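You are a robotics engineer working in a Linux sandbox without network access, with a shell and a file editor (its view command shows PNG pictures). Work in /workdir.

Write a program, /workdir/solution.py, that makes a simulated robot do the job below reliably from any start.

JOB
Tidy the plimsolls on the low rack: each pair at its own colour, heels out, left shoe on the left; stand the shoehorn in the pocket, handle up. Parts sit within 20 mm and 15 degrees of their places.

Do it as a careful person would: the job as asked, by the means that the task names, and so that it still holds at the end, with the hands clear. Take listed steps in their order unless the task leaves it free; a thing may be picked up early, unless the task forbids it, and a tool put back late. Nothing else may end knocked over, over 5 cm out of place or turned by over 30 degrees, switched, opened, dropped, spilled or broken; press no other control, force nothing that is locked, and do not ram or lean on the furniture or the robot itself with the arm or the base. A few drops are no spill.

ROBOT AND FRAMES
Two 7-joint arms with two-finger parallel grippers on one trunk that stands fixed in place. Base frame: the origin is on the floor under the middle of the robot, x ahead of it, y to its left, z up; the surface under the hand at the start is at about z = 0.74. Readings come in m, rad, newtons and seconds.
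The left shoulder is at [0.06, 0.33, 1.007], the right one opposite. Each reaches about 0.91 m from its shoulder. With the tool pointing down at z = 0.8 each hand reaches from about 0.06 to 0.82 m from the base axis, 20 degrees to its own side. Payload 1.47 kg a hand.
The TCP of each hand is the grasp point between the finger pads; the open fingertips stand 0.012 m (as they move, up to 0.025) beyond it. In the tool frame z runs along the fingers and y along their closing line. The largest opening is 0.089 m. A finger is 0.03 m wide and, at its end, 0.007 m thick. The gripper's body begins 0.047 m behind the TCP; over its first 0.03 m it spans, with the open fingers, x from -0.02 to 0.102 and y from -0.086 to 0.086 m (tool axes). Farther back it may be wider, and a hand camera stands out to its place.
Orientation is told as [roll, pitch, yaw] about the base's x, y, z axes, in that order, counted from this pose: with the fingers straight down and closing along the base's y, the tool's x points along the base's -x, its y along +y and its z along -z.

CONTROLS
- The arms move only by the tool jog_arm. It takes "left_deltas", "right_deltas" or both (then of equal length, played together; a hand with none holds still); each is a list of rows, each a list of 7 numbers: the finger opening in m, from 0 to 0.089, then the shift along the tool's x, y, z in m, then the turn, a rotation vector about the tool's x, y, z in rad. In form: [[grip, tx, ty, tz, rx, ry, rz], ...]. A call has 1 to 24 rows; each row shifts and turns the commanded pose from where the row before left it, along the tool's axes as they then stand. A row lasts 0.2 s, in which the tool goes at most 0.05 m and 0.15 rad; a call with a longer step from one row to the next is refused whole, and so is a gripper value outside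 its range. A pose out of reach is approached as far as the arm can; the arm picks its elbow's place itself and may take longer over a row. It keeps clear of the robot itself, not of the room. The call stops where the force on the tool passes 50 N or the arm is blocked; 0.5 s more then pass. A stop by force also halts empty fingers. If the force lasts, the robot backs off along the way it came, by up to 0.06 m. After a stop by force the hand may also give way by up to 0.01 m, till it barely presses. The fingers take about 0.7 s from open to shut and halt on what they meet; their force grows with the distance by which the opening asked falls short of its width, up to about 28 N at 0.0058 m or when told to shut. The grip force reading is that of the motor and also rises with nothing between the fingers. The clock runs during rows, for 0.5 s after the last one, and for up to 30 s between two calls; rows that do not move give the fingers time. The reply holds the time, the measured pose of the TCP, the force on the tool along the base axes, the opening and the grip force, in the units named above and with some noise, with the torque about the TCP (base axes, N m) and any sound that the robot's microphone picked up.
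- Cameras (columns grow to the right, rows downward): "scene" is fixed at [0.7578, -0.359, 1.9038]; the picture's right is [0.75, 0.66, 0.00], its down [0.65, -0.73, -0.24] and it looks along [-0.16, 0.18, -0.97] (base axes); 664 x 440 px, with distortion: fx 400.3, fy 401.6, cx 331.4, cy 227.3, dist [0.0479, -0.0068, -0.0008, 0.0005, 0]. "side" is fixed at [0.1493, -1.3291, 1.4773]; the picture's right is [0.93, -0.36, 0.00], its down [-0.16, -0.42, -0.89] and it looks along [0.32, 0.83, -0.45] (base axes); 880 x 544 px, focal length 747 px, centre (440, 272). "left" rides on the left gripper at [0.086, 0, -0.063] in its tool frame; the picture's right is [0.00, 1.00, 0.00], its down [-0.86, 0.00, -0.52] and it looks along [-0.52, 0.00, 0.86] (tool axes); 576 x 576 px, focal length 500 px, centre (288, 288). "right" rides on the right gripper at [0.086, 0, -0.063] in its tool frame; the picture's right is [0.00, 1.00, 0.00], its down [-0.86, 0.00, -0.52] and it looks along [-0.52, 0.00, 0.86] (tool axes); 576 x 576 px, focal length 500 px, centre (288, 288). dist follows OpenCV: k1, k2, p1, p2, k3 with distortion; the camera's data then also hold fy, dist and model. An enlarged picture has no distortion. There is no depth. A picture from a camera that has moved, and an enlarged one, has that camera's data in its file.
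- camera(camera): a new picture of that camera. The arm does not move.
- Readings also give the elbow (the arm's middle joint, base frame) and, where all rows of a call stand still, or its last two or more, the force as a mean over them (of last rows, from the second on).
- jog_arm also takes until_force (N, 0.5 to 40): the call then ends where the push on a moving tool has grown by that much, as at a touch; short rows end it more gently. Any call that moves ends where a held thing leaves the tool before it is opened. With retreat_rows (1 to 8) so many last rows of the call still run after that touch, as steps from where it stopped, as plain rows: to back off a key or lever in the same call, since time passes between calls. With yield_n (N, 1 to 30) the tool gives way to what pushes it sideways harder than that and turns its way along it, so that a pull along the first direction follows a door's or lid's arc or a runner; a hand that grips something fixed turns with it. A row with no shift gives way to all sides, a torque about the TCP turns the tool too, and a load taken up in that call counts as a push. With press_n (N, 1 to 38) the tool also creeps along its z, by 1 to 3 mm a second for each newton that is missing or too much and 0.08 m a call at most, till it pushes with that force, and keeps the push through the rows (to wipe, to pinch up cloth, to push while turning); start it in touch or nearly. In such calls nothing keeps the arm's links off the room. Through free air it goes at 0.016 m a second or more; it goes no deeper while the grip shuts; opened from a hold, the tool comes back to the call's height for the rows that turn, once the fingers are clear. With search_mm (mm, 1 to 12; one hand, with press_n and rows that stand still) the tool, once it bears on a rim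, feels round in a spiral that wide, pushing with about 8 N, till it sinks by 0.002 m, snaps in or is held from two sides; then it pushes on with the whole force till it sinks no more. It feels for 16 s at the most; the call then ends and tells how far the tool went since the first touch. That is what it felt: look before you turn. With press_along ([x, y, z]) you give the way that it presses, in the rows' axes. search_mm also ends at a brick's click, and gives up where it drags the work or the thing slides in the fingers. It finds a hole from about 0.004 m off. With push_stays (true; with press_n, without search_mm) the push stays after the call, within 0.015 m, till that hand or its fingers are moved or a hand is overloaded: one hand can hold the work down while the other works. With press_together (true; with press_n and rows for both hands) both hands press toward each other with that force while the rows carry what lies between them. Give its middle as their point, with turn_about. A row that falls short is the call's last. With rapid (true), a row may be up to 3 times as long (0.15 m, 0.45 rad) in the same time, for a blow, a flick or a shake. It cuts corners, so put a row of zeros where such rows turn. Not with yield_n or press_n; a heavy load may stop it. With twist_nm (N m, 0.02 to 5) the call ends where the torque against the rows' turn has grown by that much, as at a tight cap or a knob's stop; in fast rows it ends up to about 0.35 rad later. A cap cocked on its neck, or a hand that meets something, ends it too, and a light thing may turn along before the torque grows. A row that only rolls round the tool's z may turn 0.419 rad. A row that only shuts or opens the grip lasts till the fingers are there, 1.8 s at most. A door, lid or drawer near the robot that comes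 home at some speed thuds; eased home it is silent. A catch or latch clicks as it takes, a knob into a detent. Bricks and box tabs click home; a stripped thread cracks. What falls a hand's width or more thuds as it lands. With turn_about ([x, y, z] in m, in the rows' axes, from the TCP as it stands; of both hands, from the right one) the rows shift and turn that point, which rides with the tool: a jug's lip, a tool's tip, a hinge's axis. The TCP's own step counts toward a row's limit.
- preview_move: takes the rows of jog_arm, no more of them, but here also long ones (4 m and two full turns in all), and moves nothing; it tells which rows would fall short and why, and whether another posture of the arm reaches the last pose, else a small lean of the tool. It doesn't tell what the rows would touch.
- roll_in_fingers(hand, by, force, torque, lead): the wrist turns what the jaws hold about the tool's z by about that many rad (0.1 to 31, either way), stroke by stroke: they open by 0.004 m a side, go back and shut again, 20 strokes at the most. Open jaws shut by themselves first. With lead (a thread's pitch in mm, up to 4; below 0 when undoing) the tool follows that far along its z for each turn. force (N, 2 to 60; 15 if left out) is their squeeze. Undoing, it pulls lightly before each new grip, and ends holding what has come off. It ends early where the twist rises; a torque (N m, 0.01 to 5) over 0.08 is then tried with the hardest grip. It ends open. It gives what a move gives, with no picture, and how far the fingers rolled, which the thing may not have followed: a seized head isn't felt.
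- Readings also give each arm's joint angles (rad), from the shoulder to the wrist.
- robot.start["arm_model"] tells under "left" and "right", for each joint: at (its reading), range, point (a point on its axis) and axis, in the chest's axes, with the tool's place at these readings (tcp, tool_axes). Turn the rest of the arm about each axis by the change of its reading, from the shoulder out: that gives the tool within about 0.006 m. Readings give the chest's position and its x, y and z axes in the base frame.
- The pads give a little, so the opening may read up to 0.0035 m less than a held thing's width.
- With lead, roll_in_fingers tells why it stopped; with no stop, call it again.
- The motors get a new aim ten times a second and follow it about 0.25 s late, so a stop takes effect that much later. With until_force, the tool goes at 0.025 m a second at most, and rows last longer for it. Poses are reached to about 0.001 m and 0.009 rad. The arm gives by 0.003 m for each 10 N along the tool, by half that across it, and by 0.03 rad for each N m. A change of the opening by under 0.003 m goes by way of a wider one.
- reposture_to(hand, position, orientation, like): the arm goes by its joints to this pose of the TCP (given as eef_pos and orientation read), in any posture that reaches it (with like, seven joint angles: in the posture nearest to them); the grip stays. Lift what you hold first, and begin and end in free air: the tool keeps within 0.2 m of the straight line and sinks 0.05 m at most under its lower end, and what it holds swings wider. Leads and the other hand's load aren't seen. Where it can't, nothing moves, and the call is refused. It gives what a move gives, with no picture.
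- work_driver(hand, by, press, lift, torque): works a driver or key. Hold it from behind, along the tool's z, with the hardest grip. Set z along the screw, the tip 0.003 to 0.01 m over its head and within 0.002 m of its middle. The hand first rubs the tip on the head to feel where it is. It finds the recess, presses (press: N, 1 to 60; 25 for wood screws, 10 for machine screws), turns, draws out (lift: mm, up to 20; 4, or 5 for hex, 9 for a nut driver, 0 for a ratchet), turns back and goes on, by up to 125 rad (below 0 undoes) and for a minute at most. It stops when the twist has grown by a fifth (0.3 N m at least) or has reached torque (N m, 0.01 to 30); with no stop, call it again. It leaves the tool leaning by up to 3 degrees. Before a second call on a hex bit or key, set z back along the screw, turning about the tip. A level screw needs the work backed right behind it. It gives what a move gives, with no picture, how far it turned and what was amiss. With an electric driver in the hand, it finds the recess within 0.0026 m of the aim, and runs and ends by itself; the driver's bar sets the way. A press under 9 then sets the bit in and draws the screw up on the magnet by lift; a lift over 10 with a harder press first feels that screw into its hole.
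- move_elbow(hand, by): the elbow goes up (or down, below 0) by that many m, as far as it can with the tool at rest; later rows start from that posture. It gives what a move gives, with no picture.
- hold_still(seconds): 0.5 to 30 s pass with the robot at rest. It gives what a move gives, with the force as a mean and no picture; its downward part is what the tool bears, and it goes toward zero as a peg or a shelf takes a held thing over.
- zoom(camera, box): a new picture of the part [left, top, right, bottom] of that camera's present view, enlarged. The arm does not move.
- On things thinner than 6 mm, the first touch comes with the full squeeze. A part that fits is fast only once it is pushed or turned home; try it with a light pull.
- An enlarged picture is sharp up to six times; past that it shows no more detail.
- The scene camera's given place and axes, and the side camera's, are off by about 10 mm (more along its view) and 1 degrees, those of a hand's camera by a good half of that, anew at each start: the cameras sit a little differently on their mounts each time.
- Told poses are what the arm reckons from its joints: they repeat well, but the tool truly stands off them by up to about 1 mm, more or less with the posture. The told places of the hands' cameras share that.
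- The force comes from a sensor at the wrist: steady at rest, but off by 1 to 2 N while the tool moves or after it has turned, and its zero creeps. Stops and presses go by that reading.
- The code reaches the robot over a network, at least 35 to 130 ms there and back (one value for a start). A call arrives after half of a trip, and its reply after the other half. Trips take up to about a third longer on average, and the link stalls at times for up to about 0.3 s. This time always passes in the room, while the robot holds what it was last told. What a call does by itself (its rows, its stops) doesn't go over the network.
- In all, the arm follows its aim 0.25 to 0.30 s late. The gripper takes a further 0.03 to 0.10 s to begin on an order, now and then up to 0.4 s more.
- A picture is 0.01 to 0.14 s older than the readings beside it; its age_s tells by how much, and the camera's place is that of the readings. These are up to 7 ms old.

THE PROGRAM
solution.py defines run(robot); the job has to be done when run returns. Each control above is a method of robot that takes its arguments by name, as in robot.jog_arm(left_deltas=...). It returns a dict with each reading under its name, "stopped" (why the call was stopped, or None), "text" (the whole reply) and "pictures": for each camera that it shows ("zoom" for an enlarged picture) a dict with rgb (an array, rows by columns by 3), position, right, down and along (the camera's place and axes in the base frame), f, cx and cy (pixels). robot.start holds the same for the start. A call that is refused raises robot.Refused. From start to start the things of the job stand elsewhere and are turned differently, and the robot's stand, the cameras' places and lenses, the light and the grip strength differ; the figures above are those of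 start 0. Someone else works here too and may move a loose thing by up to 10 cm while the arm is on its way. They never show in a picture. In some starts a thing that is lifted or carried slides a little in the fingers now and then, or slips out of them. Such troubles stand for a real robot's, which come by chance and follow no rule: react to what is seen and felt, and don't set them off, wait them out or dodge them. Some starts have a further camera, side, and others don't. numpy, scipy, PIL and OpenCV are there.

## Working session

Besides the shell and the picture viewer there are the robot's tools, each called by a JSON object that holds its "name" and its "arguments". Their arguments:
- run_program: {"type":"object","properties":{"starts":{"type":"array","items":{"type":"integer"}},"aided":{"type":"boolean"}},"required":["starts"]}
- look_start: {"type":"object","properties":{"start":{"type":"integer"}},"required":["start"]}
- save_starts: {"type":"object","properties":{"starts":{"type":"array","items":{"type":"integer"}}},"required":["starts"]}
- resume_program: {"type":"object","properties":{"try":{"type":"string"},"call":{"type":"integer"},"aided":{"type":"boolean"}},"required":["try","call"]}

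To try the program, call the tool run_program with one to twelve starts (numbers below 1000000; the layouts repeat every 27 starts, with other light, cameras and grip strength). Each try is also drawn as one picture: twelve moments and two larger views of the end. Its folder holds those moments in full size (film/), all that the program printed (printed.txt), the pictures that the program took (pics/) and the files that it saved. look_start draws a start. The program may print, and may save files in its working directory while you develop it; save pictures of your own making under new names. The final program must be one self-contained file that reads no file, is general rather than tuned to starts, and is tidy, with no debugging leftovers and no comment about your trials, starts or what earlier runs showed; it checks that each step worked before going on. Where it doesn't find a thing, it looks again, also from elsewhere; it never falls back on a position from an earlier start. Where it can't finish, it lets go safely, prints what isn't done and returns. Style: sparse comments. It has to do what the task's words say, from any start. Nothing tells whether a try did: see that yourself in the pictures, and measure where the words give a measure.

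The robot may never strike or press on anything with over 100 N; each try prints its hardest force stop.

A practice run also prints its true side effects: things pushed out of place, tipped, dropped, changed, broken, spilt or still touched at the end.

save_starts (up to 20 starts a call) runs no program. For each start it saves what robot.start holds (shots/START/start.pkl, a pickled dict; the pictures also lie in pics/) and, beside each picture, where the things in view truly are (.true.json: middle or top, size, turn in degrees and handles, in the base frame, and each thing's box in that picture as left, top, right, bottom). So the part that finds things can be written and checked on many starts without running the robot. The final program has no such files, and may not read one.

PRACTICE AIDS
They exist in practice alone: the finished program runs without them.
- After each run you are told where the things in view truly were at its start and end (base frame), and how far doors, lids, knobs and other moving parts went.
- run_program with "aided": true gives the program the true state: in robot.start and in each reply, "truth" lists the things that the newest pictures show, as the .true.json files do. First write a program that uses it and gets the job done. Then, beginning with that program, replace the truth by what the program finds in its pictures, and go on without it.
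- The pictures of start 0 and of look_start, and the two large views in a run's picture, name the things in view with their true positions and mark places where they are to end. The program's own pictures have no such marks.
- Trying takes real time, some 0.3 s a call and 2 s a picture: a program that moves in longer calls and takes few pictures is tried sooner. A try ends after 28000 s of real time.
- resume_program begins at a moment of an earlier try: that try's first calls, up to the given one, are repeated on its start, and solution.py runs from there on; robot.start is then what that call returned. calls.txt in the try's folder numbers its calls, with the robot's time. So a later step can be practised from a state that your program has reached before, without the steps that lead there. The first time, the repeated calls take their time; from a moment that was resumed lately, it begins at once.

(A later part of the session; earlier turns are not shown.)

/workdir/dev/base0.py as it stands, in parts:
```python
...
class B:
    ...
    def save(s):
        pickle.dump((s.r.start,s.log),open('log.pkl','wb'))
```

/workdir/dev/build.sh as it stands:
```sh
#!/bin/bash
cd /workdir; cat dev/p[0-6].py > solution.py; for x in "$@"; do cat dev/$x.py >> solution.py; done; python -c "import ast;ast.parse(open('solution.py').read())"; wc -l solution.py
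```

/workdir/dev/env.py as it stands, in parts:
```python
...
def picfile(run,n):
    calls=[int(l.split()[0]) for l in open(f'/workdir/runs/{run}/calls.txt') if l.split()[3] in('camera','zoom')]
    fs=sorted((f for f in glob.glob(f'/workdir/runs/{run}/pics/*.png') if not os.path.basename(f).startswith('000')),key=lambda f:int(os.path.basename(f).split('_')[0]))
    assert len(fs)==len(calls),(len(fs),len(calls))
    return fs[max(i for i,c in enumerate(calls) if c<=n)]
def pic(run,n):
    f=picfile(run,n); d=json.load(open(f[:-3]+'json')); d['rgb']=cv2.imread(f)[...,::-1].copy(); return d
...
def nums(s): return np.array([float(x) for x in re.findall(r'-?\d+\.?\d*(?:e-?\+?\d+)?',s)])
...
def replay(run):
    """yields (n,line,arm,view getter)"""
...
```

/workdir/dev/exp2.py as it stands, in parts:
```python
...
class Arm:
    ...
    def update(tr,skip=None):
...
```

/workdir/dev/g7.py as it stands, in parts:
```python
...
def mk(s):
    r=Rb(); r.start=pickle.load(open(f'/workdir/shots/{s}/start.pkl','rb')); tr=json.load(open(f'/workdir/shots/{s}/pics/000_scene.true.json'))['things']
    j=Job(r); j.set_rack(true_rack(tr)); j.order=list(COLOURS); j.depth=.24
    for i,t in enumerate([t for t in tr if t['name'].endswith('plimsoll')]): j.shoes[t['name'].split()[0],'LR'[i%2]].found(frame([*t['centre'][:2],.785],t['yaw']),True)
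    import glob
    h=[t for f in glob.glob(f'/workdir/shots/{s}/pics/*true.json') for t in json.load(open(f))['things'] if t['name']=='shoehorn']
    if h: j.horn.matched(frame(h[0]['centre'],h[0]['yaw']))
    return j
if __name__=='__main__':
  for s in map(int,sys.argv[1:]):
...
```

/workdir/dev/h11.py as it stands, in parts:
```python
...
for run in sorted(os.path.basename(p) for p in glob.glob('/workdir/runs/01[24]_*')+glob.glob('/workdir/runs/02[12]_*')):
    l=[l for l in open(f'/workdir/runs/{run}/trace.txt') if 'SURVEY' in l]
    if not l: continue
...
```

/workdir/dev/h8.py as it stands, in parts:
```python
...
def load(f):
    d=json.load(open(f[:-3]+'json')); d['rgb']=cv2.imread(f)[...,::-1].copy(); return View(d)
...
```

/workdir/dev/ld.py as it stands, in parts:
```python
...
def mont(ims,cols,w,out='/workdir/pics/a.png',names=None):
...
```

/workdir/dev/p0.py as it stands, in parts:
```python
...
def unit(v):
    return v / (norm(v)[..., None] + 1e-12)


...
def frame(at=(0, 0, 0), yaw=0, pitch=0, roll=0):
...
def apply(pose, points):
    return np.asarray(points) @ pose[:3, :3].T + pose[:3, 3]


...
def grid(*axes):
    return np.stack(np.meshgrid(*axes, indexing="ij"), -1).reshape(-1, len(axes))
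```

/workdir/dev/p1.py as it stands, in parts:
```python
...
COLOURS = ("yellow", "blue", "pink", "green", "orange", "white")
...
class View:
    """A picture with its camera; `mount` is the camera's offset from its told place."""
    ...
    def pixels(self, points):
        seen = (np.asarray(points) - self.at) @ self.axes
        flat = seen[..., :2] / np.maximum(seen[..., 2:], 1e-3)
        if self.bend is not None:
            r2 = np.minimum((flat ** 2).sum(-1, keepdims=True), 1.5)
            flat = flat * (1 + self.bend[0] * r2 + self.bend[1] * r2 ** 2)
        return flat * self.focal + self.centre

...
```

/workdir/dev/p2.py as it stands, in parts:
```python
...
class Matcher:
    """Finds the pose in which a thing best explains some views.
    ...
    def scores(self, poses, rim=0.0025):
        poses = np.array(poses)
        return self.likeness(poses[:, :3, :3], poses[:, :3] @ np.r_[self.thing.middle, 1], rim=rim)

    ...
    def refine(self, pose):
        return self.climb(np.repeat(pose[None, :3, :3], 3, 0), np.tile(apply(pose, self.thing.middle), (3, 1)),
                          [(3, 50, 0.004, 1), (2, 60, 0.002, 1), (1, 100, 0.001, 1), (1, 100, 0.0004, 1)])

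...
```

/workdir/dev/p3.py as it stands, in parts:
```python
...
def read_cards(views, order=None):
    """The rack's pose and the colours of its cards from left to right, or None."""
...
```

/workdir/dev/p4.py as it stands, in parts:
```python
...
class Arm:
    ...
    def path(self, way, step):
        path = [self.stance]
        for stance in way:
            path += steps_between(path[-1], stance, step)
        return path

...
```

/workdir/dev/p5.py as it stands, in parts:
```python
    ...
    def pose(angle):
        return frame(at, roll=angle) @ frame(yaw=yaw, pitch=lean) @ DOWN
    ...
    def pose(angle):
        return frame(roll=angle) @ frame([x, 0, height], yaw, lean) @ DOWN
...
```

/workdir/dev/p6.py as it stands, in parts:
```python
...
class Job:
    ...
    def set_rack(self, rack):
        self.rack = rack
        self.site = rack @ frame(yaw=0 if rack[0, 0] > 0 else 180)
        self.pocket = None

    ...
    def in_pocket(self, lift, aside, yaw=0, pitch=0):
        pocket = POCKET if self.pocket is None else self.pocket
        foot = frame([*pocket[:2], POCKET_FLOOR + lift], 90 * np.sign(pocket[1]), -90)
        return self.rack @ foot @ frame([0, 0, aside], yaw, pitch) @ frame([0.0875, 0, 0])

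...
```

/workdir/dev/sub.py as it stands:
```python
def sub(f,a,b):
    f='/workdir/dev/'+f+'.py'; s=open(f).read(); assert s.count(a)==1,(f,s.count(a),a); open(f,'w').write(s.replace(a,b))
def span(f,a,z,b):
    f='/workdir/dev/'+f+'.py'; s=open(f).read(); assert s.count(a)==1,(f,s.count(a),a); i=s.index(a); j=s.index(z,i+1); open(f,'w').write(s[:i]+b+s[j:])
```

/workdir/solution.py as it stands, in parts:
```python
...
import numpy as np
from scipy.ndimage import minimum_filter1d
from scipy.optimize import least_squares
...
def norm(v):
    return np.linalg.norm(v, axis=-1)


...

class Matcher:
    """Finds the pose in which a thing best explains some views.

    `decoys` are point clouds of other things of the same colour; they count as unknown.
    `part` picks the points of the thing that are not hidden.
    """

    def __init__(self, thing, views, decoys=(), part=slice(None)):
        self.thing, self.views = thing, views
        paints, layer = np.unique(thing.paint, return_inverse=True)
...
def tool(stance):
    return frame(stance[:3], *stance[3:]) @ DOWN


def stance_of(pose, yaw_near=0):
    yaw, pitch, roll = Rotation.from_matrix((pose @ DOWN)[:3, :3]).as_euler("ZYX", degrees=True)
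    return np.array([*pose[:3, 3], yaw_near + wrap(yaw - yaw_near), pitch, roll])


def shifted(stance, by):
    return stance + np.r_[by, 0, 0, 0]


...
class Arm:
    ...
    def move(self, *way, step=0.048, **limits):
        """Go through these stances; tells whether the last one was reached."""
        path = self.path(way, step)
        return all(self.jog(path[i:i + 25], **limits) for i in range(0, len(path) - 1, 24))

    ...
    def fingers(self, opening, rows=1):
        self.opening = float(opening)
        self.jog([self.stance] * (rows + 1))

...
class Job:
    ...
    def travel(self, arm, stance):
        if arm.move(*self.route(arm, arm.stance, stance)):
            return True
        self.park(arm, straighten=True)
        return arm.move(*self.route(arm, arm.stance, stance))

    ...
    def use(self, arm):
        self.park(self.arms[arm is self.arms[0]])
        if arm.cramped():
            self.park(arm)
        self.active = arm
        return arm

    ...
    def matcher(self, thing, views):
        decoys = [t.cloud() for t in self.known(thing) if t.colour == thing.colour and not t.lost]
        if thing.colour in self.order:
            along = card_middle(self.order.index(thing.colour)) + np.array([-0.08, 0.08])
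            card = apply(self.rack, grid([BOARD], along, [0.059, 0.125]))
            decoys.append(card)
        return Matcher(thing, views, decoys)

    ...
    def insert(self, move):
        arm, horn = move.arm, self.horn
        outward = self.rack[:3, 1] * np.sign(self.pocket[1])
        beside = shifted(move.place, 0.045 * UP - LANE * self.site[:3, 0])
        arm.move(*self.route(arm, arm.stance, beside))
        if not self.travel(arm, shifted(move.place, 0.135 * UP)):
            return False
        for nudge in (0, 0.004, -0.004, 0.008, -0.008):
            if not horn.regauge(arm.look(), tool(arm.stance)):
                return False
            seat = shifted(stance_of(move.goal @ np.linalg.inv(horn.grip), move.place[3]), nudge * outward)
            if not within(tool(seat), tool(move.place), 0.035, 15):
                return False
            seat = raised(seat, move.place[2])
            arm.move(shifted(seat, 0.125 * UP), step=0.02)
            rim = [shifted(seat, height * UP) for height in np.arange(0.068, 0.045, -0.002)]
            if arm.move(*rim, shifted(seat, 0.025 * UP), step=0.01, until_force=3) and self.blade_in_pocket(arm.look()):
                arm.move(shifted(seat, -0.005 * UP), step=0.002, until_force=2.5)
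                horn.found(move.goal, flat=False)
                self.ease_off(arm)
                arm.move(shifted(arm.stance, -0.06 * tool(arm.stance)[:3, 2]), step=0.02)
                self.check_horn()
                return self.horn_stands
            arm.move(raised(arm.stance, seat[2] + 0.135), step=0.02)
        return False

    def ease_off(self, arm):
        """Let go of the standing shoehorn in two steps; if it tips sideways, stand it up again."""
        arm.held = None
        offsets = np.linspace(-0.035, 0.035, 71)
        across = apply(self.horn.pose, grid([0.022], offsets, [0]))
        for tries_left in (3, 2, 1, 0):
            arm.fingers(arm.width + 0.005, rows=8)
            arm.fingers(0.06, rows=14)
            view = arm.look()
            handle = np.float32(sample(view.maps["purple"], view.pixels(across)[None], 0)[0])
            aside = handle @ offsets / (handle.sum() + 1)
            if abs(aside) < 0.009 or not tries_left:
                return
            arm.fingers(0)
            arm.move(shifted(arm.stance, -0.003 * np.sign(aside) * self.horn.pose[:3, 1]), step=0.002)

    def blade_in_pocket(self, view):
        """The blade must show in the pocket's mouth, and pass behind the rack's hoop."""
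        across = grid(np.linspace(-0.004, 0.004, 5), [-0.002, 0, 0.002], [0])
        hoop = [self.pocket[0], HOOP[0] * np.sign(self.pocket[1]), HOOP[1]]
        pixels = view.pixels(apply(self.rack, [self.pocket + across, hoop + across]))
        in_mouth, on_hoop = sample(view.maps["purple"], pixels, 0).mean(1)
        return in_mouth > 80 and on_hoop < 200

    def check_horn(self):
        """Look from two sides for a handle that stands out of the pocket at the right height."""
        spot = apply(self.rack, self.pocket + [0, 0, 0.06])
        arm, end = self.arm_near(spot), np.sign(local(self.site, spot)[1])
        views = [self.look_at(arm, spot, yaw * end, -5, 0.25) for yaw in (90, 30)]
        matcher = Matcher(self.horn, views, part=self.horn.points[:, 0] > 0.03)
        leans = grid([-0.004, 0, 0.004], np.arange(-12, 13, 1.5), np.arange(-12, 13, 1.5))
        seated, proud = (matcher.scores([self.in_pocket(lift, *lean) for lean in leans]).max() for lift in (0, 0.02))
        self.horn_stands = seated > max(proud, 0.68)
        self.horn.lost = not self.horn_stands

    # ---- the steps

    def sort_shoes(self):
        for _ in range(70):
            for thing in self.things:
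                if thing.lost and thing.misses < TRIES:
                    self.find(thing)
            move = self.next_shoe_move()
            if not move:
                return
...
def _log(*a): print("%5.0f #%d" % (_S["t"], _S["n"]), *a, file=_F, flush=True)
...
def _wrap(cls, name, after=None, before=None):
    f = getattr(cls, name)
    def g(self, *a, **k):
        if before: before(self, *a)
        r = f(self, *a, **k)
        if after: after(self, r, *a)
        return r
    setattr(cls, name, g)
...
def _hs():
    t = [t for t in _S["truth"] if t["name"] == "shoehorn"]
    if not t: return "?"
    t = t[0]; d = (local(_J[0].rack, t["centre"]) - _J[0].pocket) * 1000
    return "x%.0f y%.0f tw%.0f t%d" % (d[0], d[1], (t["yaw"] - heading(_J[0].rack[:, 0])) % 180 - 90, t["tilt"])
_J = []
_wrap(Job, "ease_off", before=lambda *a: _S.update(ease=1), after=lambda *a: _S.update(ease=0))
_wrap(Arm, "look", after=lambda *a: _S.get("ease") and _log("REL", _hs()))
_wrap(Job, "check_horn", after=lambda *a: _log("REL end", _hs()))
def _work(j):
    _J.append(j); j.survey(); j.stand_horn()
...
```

```bash
cd /workdir/dev; cat > k2.py <<'EOF'
from g7 import *
def cases():
  for d in sorted(glob.glob('/workdir/runs/02[1-9]_*')):
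    run=os.path.basename(d)
    if not os.path.exists(d+'/trace.txt'): continue
    j=mk(0); mt=None
    for n,l,arm,get in replay(run):
        if l.startswith('SURVEY'):
            x=nums(l[:40]); j.set_rack(frame(x[:3],x[3])); mounts=dict(zip(('left','right'),nums(l[l.index('[array'):l.index('lost')]).reshape(2,6)/1000))
            calls=[int(c.split()[0]) for c in open(d+'/calls.txt') if c.split()[3]=='camera' and 'scene' not in c]
            f=f'/tmp/rack_{run}.npy'
            if not os.path.exists(f):
                vs=[View(pic(run,c),mounts['left' if 'left' in picfile(run,c) else 'right']) for c in calls if c<=n]; np.save(f,read_cards(vs,list(COLOURS))[0])
            j.set_rack(np.load(f))
        if l.startswith('  pocket'): j.pocket=nums(l)/1000
        if l.startswith('REL end') and '?' not in l:
            cs=[c for c in calls if c<=n][-2:]
            yield run,l,j,[View(pic(run,c),arm.mount) for c in cs]
if __name__=='__main__':
  ims=[]
  for run,l,j,views in cases():
    out=[]
    for lo in (.03,-.01):
        m=Matcher(j.horn,views,part=j.horn.points[:,0]>lo)
        leans=grid([-0.004,0,0.004],np.arange(-12,13,1.5),np.arange(-12,13,1.5))
        P=[j.in_pocket(0,*x) for x in leans]; s=m.scores(P); P=P[s.argmax()]
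        t0=time.time(); Q,sc=m.refine(P); D=np.linalg.inv(j.in_pocket(0,0))@Q
        out.append('%.2f %.2f %s %s'%(s.max(),sc,Rotation.from_matrix(D[:3,:3]).as_rotvec(degrees=True).round(),(D[:3,3]*1000).round()))
    print(run,l,out,flush=True)
    for v in views:
        c=v.pixels(apply(Q,[.03,0,0])).astype(int); ims.append(v.rgb[c[1]-110:c[1]+110,c[0]-110:c[0]+110])
  mont(ims[-16:],4,300)
EOF
python k2.py
```

```text
022_start106 REL end x0 y4 tw5 t1 ['0.92 0.89 [ 2.  0. -0.] [2. 0. 5.]', '0.79 0.77 [11. -3.  0.] [ 3. -1.  2.]']
022_start107 REL end x-3 y4 tw-14 t5 ['0.86 0.88 [-11.  -3.  -1.] [-0. -2.  4.]', '0.77 0.77 [-4. -7.  0.] [ 4. -3.  3.]']
022_start133 REL end x0 y4 tw-6 t1 ['0.91 0.88 [-3. -0.  1.] [ 1. -1.  3.]', '0.80 0.78 [-5. -1.  0.] [ 2. -1.  3.]']
022_start134 REL end x-2 y2 tw6 t4 ['0.84 0.86 [10. -4.  1.] [ 2. -1.  2.]', '0.67 0.73 [20. -6.  2.] [ 4. -1.  1.]']
022_start25 REL end x-3 y4 tw7 t3 ['0.82 0.89 [ 6. -2. -1.] [ 2. -3.  4.]', '0.73 0.78 [ 8. -3. -1.] [ 3. -3.  2.]']
022_start4036 REL end x0 y5 tw4 t2 ['0.84 0.90 [ 6. -1.  1.] [0. 0. 5.]', '0.72 0.78 [-1. -4.  0.] [3. 1. 3.]']
022_start79 REL end x-3 y3 tw6 t3 ['0.84 0.88 [-0. -2. -1.] [ 1. -1.  4.]', '0.71 0.76 [10. -5. -0.] [ 4. -1.  2.]']
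023_start10 REL end x-4 y-1 tw-19 t3 ['0.87 0.90 [-14.   2.  -2.] [ 1. -5. -1.]', '0.81 0.84 [-14.   2.  -2.] [ 1. -5. -1.]']
023_start11 REL end x-3 y4 tw5 t3 ['0.85 0.89 [ 3. -2.  1.] [-0. -2.  5.]', '0.77 0.78 [-1. -5.  0.] [ 3. -2.  3.]']
023_start16 REL end x1 y3 tw-2 t1 ['0.89 0.88 [-7. -2. -0.] [ 0. -0.  4.]', '0.78 0.79 [-3. -2. -1.] [1. 0. 3.]']
023_start2 REL end x-0 y4 tw-7 t2 ['0.89 0.90 [-7. -2. -0.] [ 1. -0.  5.]', '0.78 0.78 [-1. -3.  0.] [ 2. -1.  4.]']
023_start22 REL end x-1 y4 tw-1 t3 ['0.84 0.90 [ 2. -2.  0.] [ 0. -2.  4.]', '0.73 0.78 [-5. -4. -1.] [ 2. -1.  2.]']
023_start25 REL end x-4 y4 tw8 t4 ['0.85 0.89 [ 7. -3. -3.] [ 2. -5.  4.]', '0.72 0.78 [ 7. -4. -3.] [ 3. -5.  3.]']
023_start6 REL end x2 y4 tw-9 t2 ['0.87 0.89 [-2. -2.  0.] [1. 0. 4.]', '0.76 0.80 [-9. -3. -1.] [2. 1. 2.]']
023_start80 REL end x-2 y3 tw-12 t1 ['0.85 0.89 [-8.  2. -1.] [1. 0. 6.]', '0.73 0.79 [-12.  -1.   0.] [ 3. -2.  2.]']
```

View /workdir/pics/a.png

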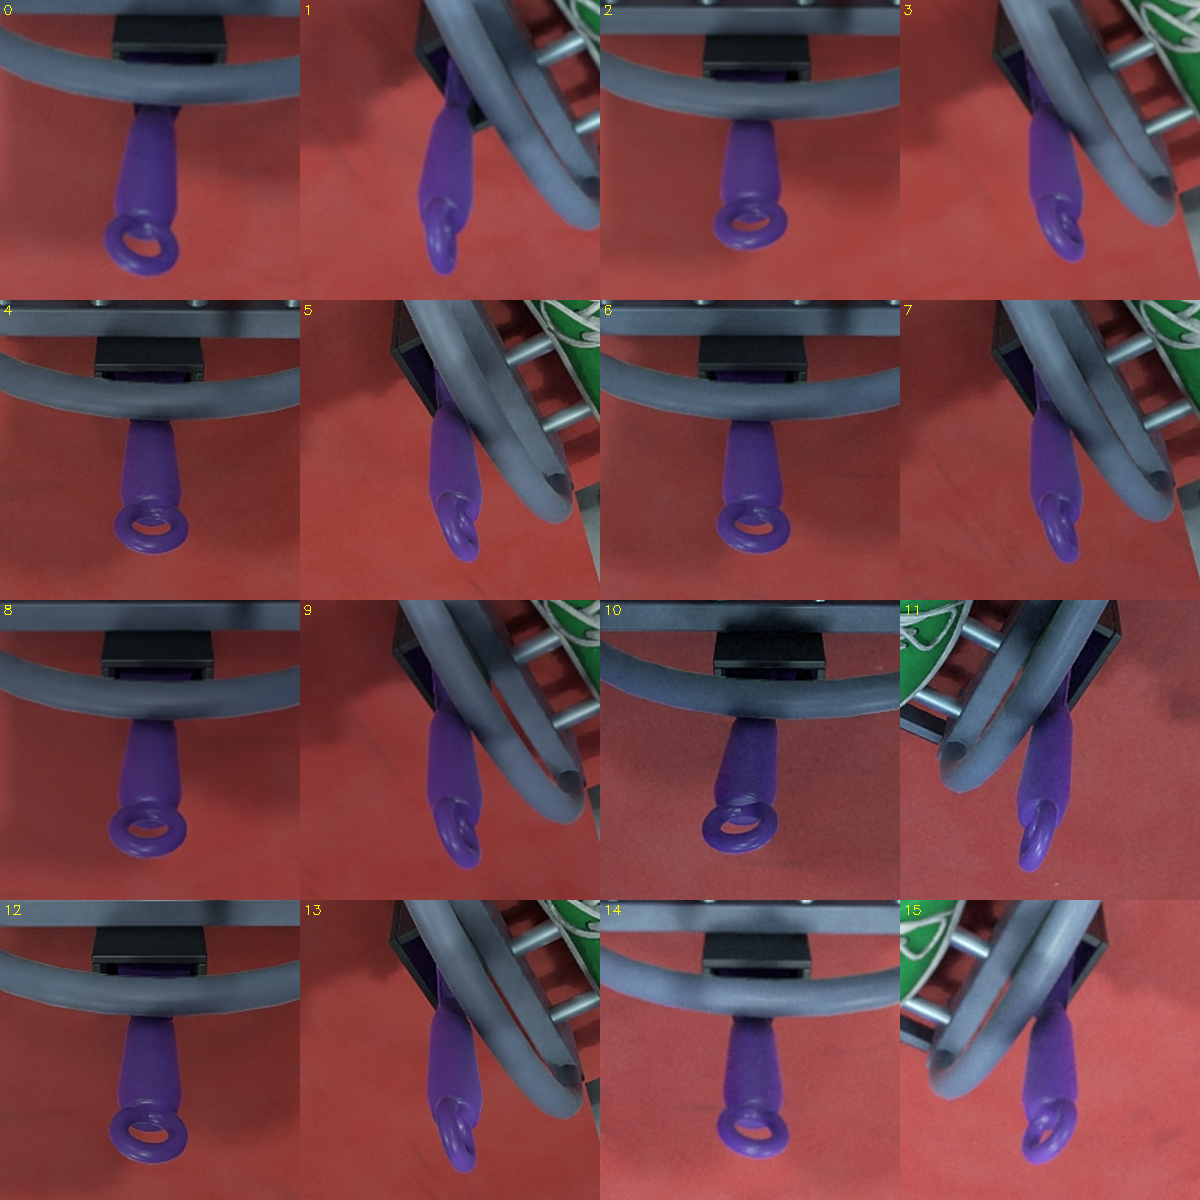

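```bash
cd /workdir/dev; cat > k3.py <<'EOF'
from k2 import *
def ring_twist(views,pose):
    a=np.radians(np.arange(-115,116,10)); circ=np.c_[np.cos(a),np.sin(a),0*a]; tang=np.c_[-np.sin(a),np.cos(a),0*a]
    maps=[cv2.GaussianBlur(np.float32(v.maps['glossy purple']),(0,0),2) for v in views]
    from scipy.ndimage import map_coordinates
    def err(x):
        P=pose@frame([.0755+x[0],x[1],x[2]],roll=x[3]); c=apply(P,.009*circ); t=tang@P[:3,:3].T; o=circ@P[:3,:3].T; out=[]
        for v,m in zip(views,maps):
            n=unit(np.cross(t,c-v.at)); n*=np.sign((n*o).sum(1))[:,None]
            out.append(map_coordinates(m,v.pixels(c+x[4]*n).T[::-1],order=1)-127)
        return np.concatenate(out)
    f=least_squares(err,[0,0,0,0,.003],x_scale=[.001,.001,.001,5,.001]); return f.x[3],f
E=[]
for run,l,j,views in cases():
    out=[]; tw=nums(l)[2]
    m=Matcher(j.horn,views,part=j.horn.points[:,0]>.03)
    leans=grid([-0.004,0,0.004],np.arange(-12,13,1.5),np.arange(-12,13,1.5))
    P=[j.in_pocket(0,*x) for x in leans]; P=P[m.scores(P).argmax()]
    for lo in (.03,.03,.05,.062):
        Q,sc=Matcher(j.horn,views,part=j.horn.points[:,0]>lo).refine(P); D=np.linalg.inv(j.in_pocket(0,0))@Q
        out.append(Rotation.from_matrix(D[:3,:3]).as_rotvec(degrees=True)[0])
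    t,f=ring_twist(views,P); out.append(t)
    print(run,tw,np.round(out),(f.x*1000).round(1)[[0,1,2,4]],abs(f.fun).mean().round()); E.append(np.array(out)-tw)
print(np.sqrt(np.mean(np.square(E),0)))
EOF
python k3.py
```

```text
022_start106 5.0 [ 2.  3. -2.  1.  4.] [ 1.9 -0.5  0.8  2.4] 18.0
022_start107 -14.0 [-12. -12. -12. -16. -15.] [1.9 1.6 0.7 2.5] 12.0
022_start133 -6.0 [ -8.  -4.  -9. -11.  -6.] [2.1 0.1 0.1 2.5] 10.0
022_start134 6.0 [2. 9. 5. 5. 5.] [ 1.9 -0.5 -0.9  2.1] 24.0
022_start25 7.0 [ 4.  7.  2. -0.  6.] [2.1 2.9 1.5 2.6] 21.0
022_start4036 4.0 [6. 5. 7. 5. 4.] [ 0.7  1.5 -1.6  2.4] 9.0
022_start79 6.0 [1. 4. 3. 3. 4.] [ 1.3 -2.  -1.1  2.4] 26.0
023_start10 -19.0 [-20. -14. -19. -24. -17.] [1.2 0.7 0.3 2.4] 21.0
023_start11 5.0 [6. 7. 5. 2. 5.] [ 1.6 -1.8 -0.6  2.4] 15.0
023_start16 -2.0 [ 1.  3.  1. -0. -1.] [ 0.3 -0.7  0.7  2.5] 15.0
023_start2 -7.0 [-0. -5. -3. -1. -5.] [ 0.5 -0.4 -1.1  2.4] 20.0
023_start22 -1.0 [3. 4. 0. 0. 0.] [ 0.5  2.4 -1.   2.4] 14.0
023_start25 8.0 [3. 7. 7. 6. 7.] [ 1.6 -0.5 -1.4  2.5] 22.0
023_start6 -9.0 [-6. -9. -3. -4. -7.] [1.  0.3 0.9 2.5] 21.0
023_start80 -12.0 [ -7. -15. -17. -15. -13.] [ 2.9 -1.4  0.1  2.4] 7.0
[3.6132 2.7119 3.6589 3.7485 1.3273]
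```

```bash
cd /workdir && cat > /tmp/e.py <<'EOF'
import sys; sys.path.insert(0,'dev')
from sub import *
sub('p0','import minimum_filter1d','import map_coordinates, minimum_filter1d')
sub('p2','''class Matcher:
''','''def ring_twist(views, pose):
    """How far a standing shoehorn is turned about its length from that pose, by the outline of its ring."""
    angles = np.radians(np.arange(-115, 116, 10))
    spokes = np.c_[np.cos(angles), np.sin(angles), 0 * angles]
    maps = [cv2.GaussianBlur(np.float32(view.maps["glossy purple"]), (0, 0), 2) for view in views]

    def errors(x):
        ring = pose @ frame(x[:3], roll=x[3])
        core, outward = apply(ring, 0.009 * spokes), spokes @ ring[:3, :3].T
        shades = []
        for view, purple in zip(views, maps):
            aside = unit(np.cross(np.cross(ring[:3, 2], outward), core - view.at))
            outline = core + x[4] * aside * np.sign((aside * outward).sum(1, keepdims=True))
            shades.append(map_coordinates(purple, view.pixels(outline).T[::-1], order=1))
        return np.concatenate(shades) - 127

    return least_squares(errors, [0.0768, 0, 0, 0, 0.0025], x_scale=[0.001, 0.001, 0.001, 5, 0.001]).x[3]


class Matcher:
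''')
sub('p6','''                self.ease_off(arm)
                arm.move(shifted(arm.stance, -0.06 * tool(arm.stance)[:3, 2]), step=0.02)
                self.check_horn()
''','''                self.ease_off(arm)
''')
span('p6','    def ease_off(','    def blade_in_pocket','''    def ease_off(self, arm):
        """Let go of the standing shoehorn in two steps; if it tips or twists, set it straight again."""
        arm.held, seat, upright = None, arm.stance, self.in_pocket(0, 0)
        clear = shifted(seat, -0.06 * tool(seat)[:3, 2])
        for tries_left in range(4, -1, -1):
            arm.fingers(arm.width + 0.005, rows=8)
            arm.fingers(0.06, rows=10)
            arm.move(clear, step=0.02)
            self.check_horn()
            twist, _, lean = error = Rotation.from_matrix(
                upright[:3, :3].T @ self.horn.pose[:3, :3]).as_rotvec(degrees=True)
            if norm(error) < 13 - tries_left or not tries_left or not self.horn_stands:
                return
            arm.opening = 0.06
            if not (self.travel(self.use(arm), clear) and arm.move(seat, step=0.005, until_force=5)):
                return
            arm.fingers(0)
            if abs(lean) > 5:
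                seat = shifted(seat, -0.003 * np.sign(lean) * upright[:3, 1])
            untwist = upright @ frame(roll=-np.clip(twist, -18, 18)) @ np.linalg.inv(upright)
            arm.move(stance_of(untwist @ tool(seat), seat[3]), step=0.002)

''')
span('p6','        seated, proud = (','\n    # ---- the steps','''        seated, proud = (matcher.scores([self.in_pocket(lift, *lean) for lean in leans]) for lift in (0, 0.02))
        self.horn_stands = seated.max() > max(proud.max(), 0.68)
        self.horn.lost = not self.horn_stands
        if self.horn_stands:
            pose = self.in_pocket(0, *leans[seated.argmax()])
            self.horn.pose = pose @ frame(roll=ring_twist(views, pose))
''')
sub('x2','''_wrap(Job, "ease_off", before=lambda *a: _S.update(ease=1), after=lambda *a: _S.update(ease=0))
_wrap(Arm, "look", after=lambda *a: _S.get("ease") and _log("REL", _hs()))
_wrap(Job, "check_horn", after=lambda *a: _log("REL end", _hs()))
''','''_wrap(Job, "check_horn", after=lambda j, r: _log("REL end", _hs(), Rotation.from_matrix((np.linalg.inv(j.in_pocket(0, 0)) @ j.horn.pose)[:3, :3]).as_rotvec(degrees=True).round()))
''')
EOF
python /tmp/e.py; dev/build.sh dbg x2; sed -i 's/norm(error) < 13 - tries_left/norm(error) < 1/' solution.py
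```

```text
1610 solution.py
```

{"name": "run_program", "arguments": {"starts": [2,10,80,11], "aided": true}}

```text
start 2: the program ran to its end; ended at 225 s after 122 calls; force stops 0; side effects: none; picture: runs/024_start2/film.png
truly, at the start (base frame, m): low plimsoll rack middle [0.557, -0.046, 0.806], turned -88.0 degrees; yellow plimsoll middle [0.547, 0.09, 0.819], turned 3.0 degrees; yellow plimsoll middle [0.561, -0.425, 0.819], turned -179.0 degrees; blue plimsoll middle [0.538, 0.184, 0.819], turned -179.0 degrees; blue plimsoll middle [0.538, 0.262, 0.819], turned 180.0 degrees; pink plimsoll middle [0.53, 0.436, 0.819], turned -176.0 degrees; pink plimsoll middle [0.553, -0.159, 0.819], turned 0.0 degrees; green plimsoll middle [0.562, -0.503, 0.819], turned -176.0 degrees; green plimsoll middle [0.539, 0.356, 0.819], turned 4.0 degrees; orange plimsoll middle [0.557, -0.331, 0.819], turned -178.0 degrees; orange plimsoll middle [0.556, -0.253, 0.819], turned 180.0 degrees; white plimsoll middle [0.55, -0.079, 0.818], turned -179.0 degrees; white plimsoll middle [0.55, 0.013, 0.819], turned 0.0 degrees; shoehorn middle [0.315, -0.253, 0.747], turned -91.0 degrees; trail shoe middle [0.84, 0.118, 1.017], turned -1.0 degrees; trail shoe middle [0.838, 0.231, 1.017], turned 1.0 degrees
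truly, at the end (base frame, m): low plimsoll rack middle [0.557, -0.046, 0.806], turned -88.0 degrees; yellow plimsoll middle [0.547, 0.09, 0.819], turned 3.0 degrees; yellow plimsoll middle [0.561, -0.425, 0.819], turned -179.0 degrees; blue plimsoll middle [0.538, 0.184, 0.819], turned -179.0 degrees; blue plimsoll middle [0.538, 0.262, 0.819], turned 180.0 degrees; pink plimsoll middle [0.53, 0.436, 0.819], turned -176.0 degrees; pink plimsoll middle [0.553, -0.159, 0.819], turned 0.0 degrees; green plimsoll middle [0.562, -0.503, 0.819], turned -176.0 degrees; green plimsoll middle [0.539, 0.356, 0.819], turned 4.0 degrees; orange plimsoll middle [0.557, -0.331, 0.819], turned -178.0 degrees; orange plimsoll middle [0.556, -0.253, 0.819], turned 180.0 degrees; white plimsoll middle [0.55, -0.079, 0.818], turned -179.0 degrees; white plimsoll middle [0.55, 0.013, 0.819], turned 0.0 degrees; shoehorn middle [0.567, -0.579, 0.839], turned -89.0 degrees
{'straighten': 7, 'moves': 1} real 188 events 0

start 10: the program ran to its end; ended at 205 s after 113 calls; force stops 0; side effects: none; picture: runs/024_start10/film.png
truly, at the start (base frame, m): low plimsoll rack middle [0.676, 0.206, 0.806], turned -88.0 degrees; yellow plimsoll middle [0.666, 0.342, 0.819], turned 4.0 degrees; yellow plimsoll middle [0.683, -0.174, 0.819], turned -179.0 degrees; blue plimsoll middle [0.656, 0.436, 0.819], turned -178.0 degrees; blue plimsoll middle [0.656, 0.514, 0.819], turned 180.0 degrees; pink plimsoll middle [0.646, 0.688, 0.819], turned -175.0 degrees; pink plimsoll middle [0.674, 0.092, 0.819], turned 1.0 degrees; green plimsoll middle [0.686, -0.251, 0.819], turned -175.0 degrees; green plimsoll middle [0.656, 0.608, 0.819], turned 4.0 degrees;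 orange plimsoll middle [0.679, -0.079, 0.819], turned -178.0 degrees; orange plimsoll middle [0.678, -0.002, 0.819], turned -180.0 degrees; white plimsoll middle [0.67, 0.172, 0.818], turned -179.0 degrees; white plimsoll middle [0.669, 0.264, 0.819], turned 0.0 degrees; shoehorn middle [0.492, -0.205, 0.747], turned -80.0 degrees
truly, at the end (base frame, m): low plimsoll rack middle [0.676, 0.206, 0.806], turned -88.0 degrees; yellow plimsoll middle [0.666, 0.342, 0.819], turned 4.0 degrees; yellow plimsoll middle [0.683, -0.174, 0.819], turned -179.0 degrees; blue plimsoll middle [0.656, 0.436, 0.819], turned -178.0 degrees; blue plimsoll middle [0.656, 0.514, 0.819], turned 180.0 degrees; pink plimsoll middle [0.646, 0.688, 0.819], turned -175.0 degrees; pink plimsoll middle [0.674, 0.092, 0.819], turned 1.0 degrees; green plimsoll middle [0.686, -0.251, 0.819], turned -175.0 degrees; green plimsoll middle [0.656, 0.608, 0.819], turned 4.0 degrees; orange plimsoll middle [0.679, -0.079, 0.819], turned -178.0 degrees; orange plimsoll middle [0.678, -0.002, 0.819], turned -180.0 degrees; white plimsoll middle [0.67, 0.172, 0.818], turned -179.0 degrees; white plimsoll middle [0.669, 0.264, 0.819], turned 0.0 degrees; shoehorn middle [0.691, -0.327, 0.839], turned -90.0 degrees
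{'straighten': 1, 'moves': 1} real 164 events 0

start 80: the program ran to its end; ended at 251 s after 140 calls; force stops 0; side effects: none; picture: runs/024_start80/film.png
truly, at the start (base frame, m): low plimsoll rack middle [0.59, 0.167, 0.806], turned 89.0 degrees; yellow plimsoll middle [0.593, 0.03, 0.819], turned -179.0 degrees; yellow plimsoll middle [0.605, 0.546, 0.819], turned -2.0 degrees; blue plimsoll middle [0.598, -0.065, 0.819], turned -2.0 degrees; blue plimsoll middle [0.594, -0.142, 0.819], turned -3.0 degrees; pink plimsoll middle [0.593, -0.316, 0.819], turned 1.0 degrees; pink plimsoll middle [0.599, 0.28, 0.819], turned 178.0 degrees; green plimsoll middle [0.607, 0.623, 0.819], turned 1.0 degrees; green plimsoll middle [0.588, -0.236, 0.819], turned -179.0 degrees; orange plimsoll middle [0.604, 0.451, 0.819], turned -1.0 degrees; orange plimsoll middle [0.601, 0.374, 0.819], turned -3.0 degrees; white plimsoll middle [0.598, 0.2, 0.818], turned -2.0 degrees; white plimsoll middle [0.594, 0.108, 0.819], turned 177.0 degrees; shoehorn middle [0.438, -0.278, 0.747], turned -92.0 degrees
truly, at the end (base frame, m): low plimsoll rack middle [0.59, 0.167, 0.806], turned 89.0 degrees; yellow plimsoll middle [0.593, 0.03, 0.819], turned -179.0 degrees; yellow plimsoll middle [0.605, 0.546, 0.819], turned -2.0 degrees; blue plimsoll middle [0.598, -0.065, 0.819], turned -2.0 degrees; blue plimsoll middle [0.594, -0.142, 0.819], turned -3.0 degrees; pink plimsoll middle [0.593, -0.316, 0.819], turned 1.0 degrees; pink plimsoll middle [0.599, 0.28, 0.819], turned 178.0 degrees; green plimsoll middle [0.607, 0.623, 0.819], turned 1.0 degrees; green plimsoll middle [0.588, -0.236, 0.819], turned -179.0 degrees; orange plimsoll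 middle [0.604, 0.451, 0.819], turned -1.0 degrees; orange plimsoll middle [0.601, 0.374, 0.819], turned -3.0 degrees; white plimsoll middle [0.598, 0.2, 0.818], turned -2.0 degrees; white plimsoll middle [0.594, 0.108, 0.819], turned 177.0 degrees; shoehorn middle [0.606, 0.7, 0.839], turned 89.0 degrees
{'moves': 2, 'straighten': 1} real 207 events 0

start 11: the program ran to its end; ended at 214 s after 116 calls; force stops 0; side effects: none; picture: runs/024_start11/film.png
truly, at the start (base frame, m): low plimsoll rack middle [0.624, 0.139, 0.806], turned -91.0 degrees; yellow plimsoll middle [0.621, 0.276, 0.819], turned 1.0 degrees; yellow plimsoll middle [0.612, -0.24, 0.819], turned 178.0 degrees; blue plimsoll middle [0.616, 0.37, 0.819], turned 179.0 degrees; blue plimsoll middle [0.619, 0.448, 0.819], turned 177.0 degrees; pink plimsoll middle [0.618, 0.622, 0.819], turned -178.0 degrees; pink plimsoll middle [0.616, 0.026, 0.819], turned -2.0 degrees; green plimsoll middle [0.611, -0.318, 0.819], turned -178.0 degrees; green plimsoll middle [0.624, 0.542, 0.819], turned 1.0 degrees; orange plimsoll middle [0.612, -0.146, 0.819], turned 179.0 degrees; orange plimsoll middle [0.615, -0.068, 0.819], turned 177.0 degrees; white plimsoll middle [0.617, 0.106, 0.818], turned 178.0 degrees; white plimsoll middle [0.62, 0.198, 0.819], turned -3.0 degrees; shoehorn middle [0.442, -0.243, 0.747], turned -119.0 degrees
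truly, at the end (base frame, m): low plimsoll rack middle [0.624, 0.139, 0.806], turned -91.0 degrees; yellow plimsoll middle [0.621, 0.276, 0.819], turned 1.0 degrees; yellow plimsoll middle [0.612, -0.24, 0.819], turned 178.0 degrees; blue plimsoll middle [0.616, 0.37, 0.819], turned 179.0 degrees; blue plimsoll middle [0.619, 0.448, 0.819], turned 177.0 degrees; pink plimsoll middle [0.618, 0.622, 0.819], turned -178.0 degrees; pink plimsoll middle [0.616, 0.026, 0.819], turned -2.0 degrees; green plimsoll middle [0.611, -0.318, 0.819], turned -178.0 degrees; green plimsoll middle [0.624, 0.542, 0.819], turned 1.0 degrees; orange plimsoll middle [0.612, -0.146, 0.819], turned 179.0 degrees; orange plimsoll middle [0.615, -0.068, 0.819], turned 177.0 degrees; white plimsoll middle [0.617, 0.106, 0.818], turned 178.0 degrees; white plimsoll middle [0.62, 0.198, 0.819], turned -3.0 degrees; shoehorn middle [0.61, -0.394, 0.839], turned -92.0 degrees
{'straighten': 3, 'moves': 1} real 177 events 0
```

```bash
cd /workdir; grep -H '!!\|REL end' runs/024_*/trace.txt | cut -c6-190; sed -n '/blade in/,$p' runs/024_start80/trace.txt | head -24 | cut -c1-150
```

```text
024_start10/trace.txt:  125 #69 REL end x1 y5 tw-4 t2 [-3. -1. -0.]
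024_start10/trace.txt:  145 #80 REL end x1 y5 tw-1 t2 [-1. -3. -0.]
024_start10/trace.txt:  164 #91 REL end x1 y5 tw-1 t2 [-0. -3. -0.]
024_start10/trace.txt:  184 #102 REL end x1 y5 tw-1 t3 [-0. -3. -0.]
024_start10/trace.txt:  205 #113 REL end x2 y5 tw-2 t3 [-1. -1. -0.]
024_start11/trace.txt:  130 #72 REL end x-0 y5 tw6 t2 [ 6. -1.  0.]
024_start11/trace.txt:  152 #83 REL end x8 y4 tw5 t9 [ 6. -3.  6.]
024_start11/trace.txt:  172 #94 REL end x-2 y4 tw-2 t3 [-1. -3. -0.]
024_start11/trace.txt:  193 #105 REL end x-3 y4 tw-1 t4 [-0. -3. -2.]
024_start11/trace.txt:  214 #116 REL end x-3 y4 tw-1 t3 [-0. -3. -2.]
024_start2/trace.txt:  121 #70 REL end x1 y3 tw-6 t2 [-4. -1. -0.]
024_start2/trace.txt:  148 #83 REL end x1 y3 tw-2 t2 [-1. -1. -0.]
024_start2/trace.txt:  175 #96 REL end x1 y3 tw-1 t2 [ 0. -1.  0.]
024_start2/trace.txt:  202 #109 REL end x2 y3 tw-2 t3 [-0. -1. -0.]
024_start2/trace.txt:  225 #122 REL end x1 y3 tw-1 t4 [ 0. -3.  0.]
024_start80/trace.txt:  168 #94 REL end x5 y4 tw-7 t4 [-7. -3.  3.]
024_start80/trace.txt:  188 #105 REL end x0 y4 tw-1 t2 [-1. -1. -0.]
024_start80/trace.txt:  207 #116 REL end x1 y4 tw-0 t3 [-1. -2.  1.]
024_start80/trace.txt:  231 #129 REL end x1 y4 tw1 t3 [ 0. -1.  0.]
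024_start80/trace.txt:  251 #140 REL end x0 y3 tw-0 t4 [-1. -3. -0.]
  153 #86   blade in True
  156 #87     jog_ l 15 [0.605 0.683 0.899] [ 89. -42.  -0.] j [-0.5  0.5  0.1  1.7 -1.   0.9 -1.3] w 0.0207 F [0.1, 0.1, 0.5] stopped in row 15 (left
  159 #88     jog_ l 8 [0.605 0.683 0.899] [ 89. -42.  -0.] j [-0.5  0.5  0.1  1.7 -1.   0.9 -1.3] w 0.026 F [0.0, 0.0, 0.0] 
  162 #89     jog_ l 10 [0.605 0.683 0.899] [ 89. -42.  -0.] j [-0.5  0.5  0.1  1.7 -1.   0.9 -1.3] w 0.06 F [0.1, 0.0, 0.1] 
  163 #90     jog_ l 4 [0.604 0.642 0.942] [ 89. -42.  -0.] j [-0.5  0.4  0.2  1.7 -1.   1.  -1.3] w 0.06 F [-0.1, 0.4, 0.0] 
  166 #91     jog_ l 8 [0.606 0.646 1.022] [89. -5.  0.] j [-0.7  0.5  0.3  1.2 -0.2  1.4 -2. ] w 0.0888 F [0.3, 0.1, 0.3] 
  168 #93     jog_ l 9 [0.556 0.677 1.022] [30. -5.  0.] j [-1.1  0.5  0.7  1.4 -0.3  1.3 -3.1] w 0.0888 F [-0.3, 0.0, -0.2] 
  168 #94    scores mid 0.44 max 0.83@176
  168 #94    scores mid 0.25 max 0.55@225
  168 #94   horn stands True true [0.601, 0.699, 0.839] y82.0 t4 d[ 1.  4. -1.]
  168 #94 REL end x5 y4 tw-7 t4 [-7. -3.  3.]
  171 #95     jog_ l 11 [0.605 0.641 0.943] [ 89. -42.  -0.] j [-0.7  0.4  0.4  1.7 -1.1  1.  -1.3] w 0.06 F [0.3, -0.3, 0.1] 
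  174 #96     jog_ l 13 [0.605 0.683 0.898] [ 89. -42.  -0.] j [-0.7  0.5  0.4  1.7 -1.2  1.  -1.3] w 0.06 F [0.0, 0.1, -0.1] 
  176 #97     jog_ l 1 [0.605 0.683 0.898] [ 89. -42.  -0.] j [-0.7  0.5  0.4  1.7 -1.2  1.  -1.3] w 0.0205 F [0.2, -0.1, 0.0] 
  177 #98     jog_ l 2 [0.607 0.682 0.899] [ 96. -43.  -0.] j [-0.7  0.6  0.4  1.6 -1.1  1.1 -1.2] w 0.0205 F [0.0, 0.8, -0.1] 
  180 #99     jog_ l 8 [0.607 0.682 0.899] [ 96. -43.   0.] j [-0.7  0.6  0.4  1.6 -1.1  1.1 -1.2] w 0.0253 F [-0.1, 0.0, -0.3] 
  182 #100     jog_ l 10 [0.607 0.682 0.899] [ 96. -43.   0.] j [-0.7  0.6  0.4  1.6 -1.1  1.1 -1.2] w 0.06 F [-0.1, 0.0, -0.1] 
  183 #101     jog_ l 3 [0.604 0.643 0.943] [ 89. -42.  -0.] j [-0.7  0.4  0.4  1.7 -1.1  1.  -1.3] w 0.06 F [-0.2, 0.1, -0.5] 
  186 #102     jog_ l 8 [0.606 0.646 1.022] [89. -5.  0.] j [-0.8  0.6  0.6  1.2 -0.4  1.4 -1.9] w 0.0888 F [0.1, -0.1, -0.3] 
  188 #104     jog_ l 9 [0.557 0.676 1.022] [29. -5.  0.] j [-1.2  0.5  0.8  1.4 -0.4  1.3 -3. ] w 0.0888 F [-0.2, -0.2, -0.2] 
  188 #105    scores mid 0.46 max 0.84@721
  188 #105    scores mid 0.30 max 0.52@140
  188 #105   horn stands True true [0.606, 0.699, 0.839] y88.0 t2 d[ 0. -2. -1.]
  188 #105 REL end x0 y4 tw-1 t2 [-1. -1. -0.]
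```

```bash
cd /workdir && python - <<'EOF'
import sys; sys.path.insert(0,'dev')
from sub import *
sub('p6','norm(error) < 13 - tries_left','norm(error) < 11 - tries_left')
EOF
dev/build.sh dbg; python -c "
for l in (25,26,1,3,5,7,12,14,17,21,22,23): print(l+27*(400+7*l),end=', ')"
```

```text
1597 solution.py
15550, 15740, 10990, 11370, 11750, 12130, 13080, 13460, 14030, 14790, 14980, 15170, 
```

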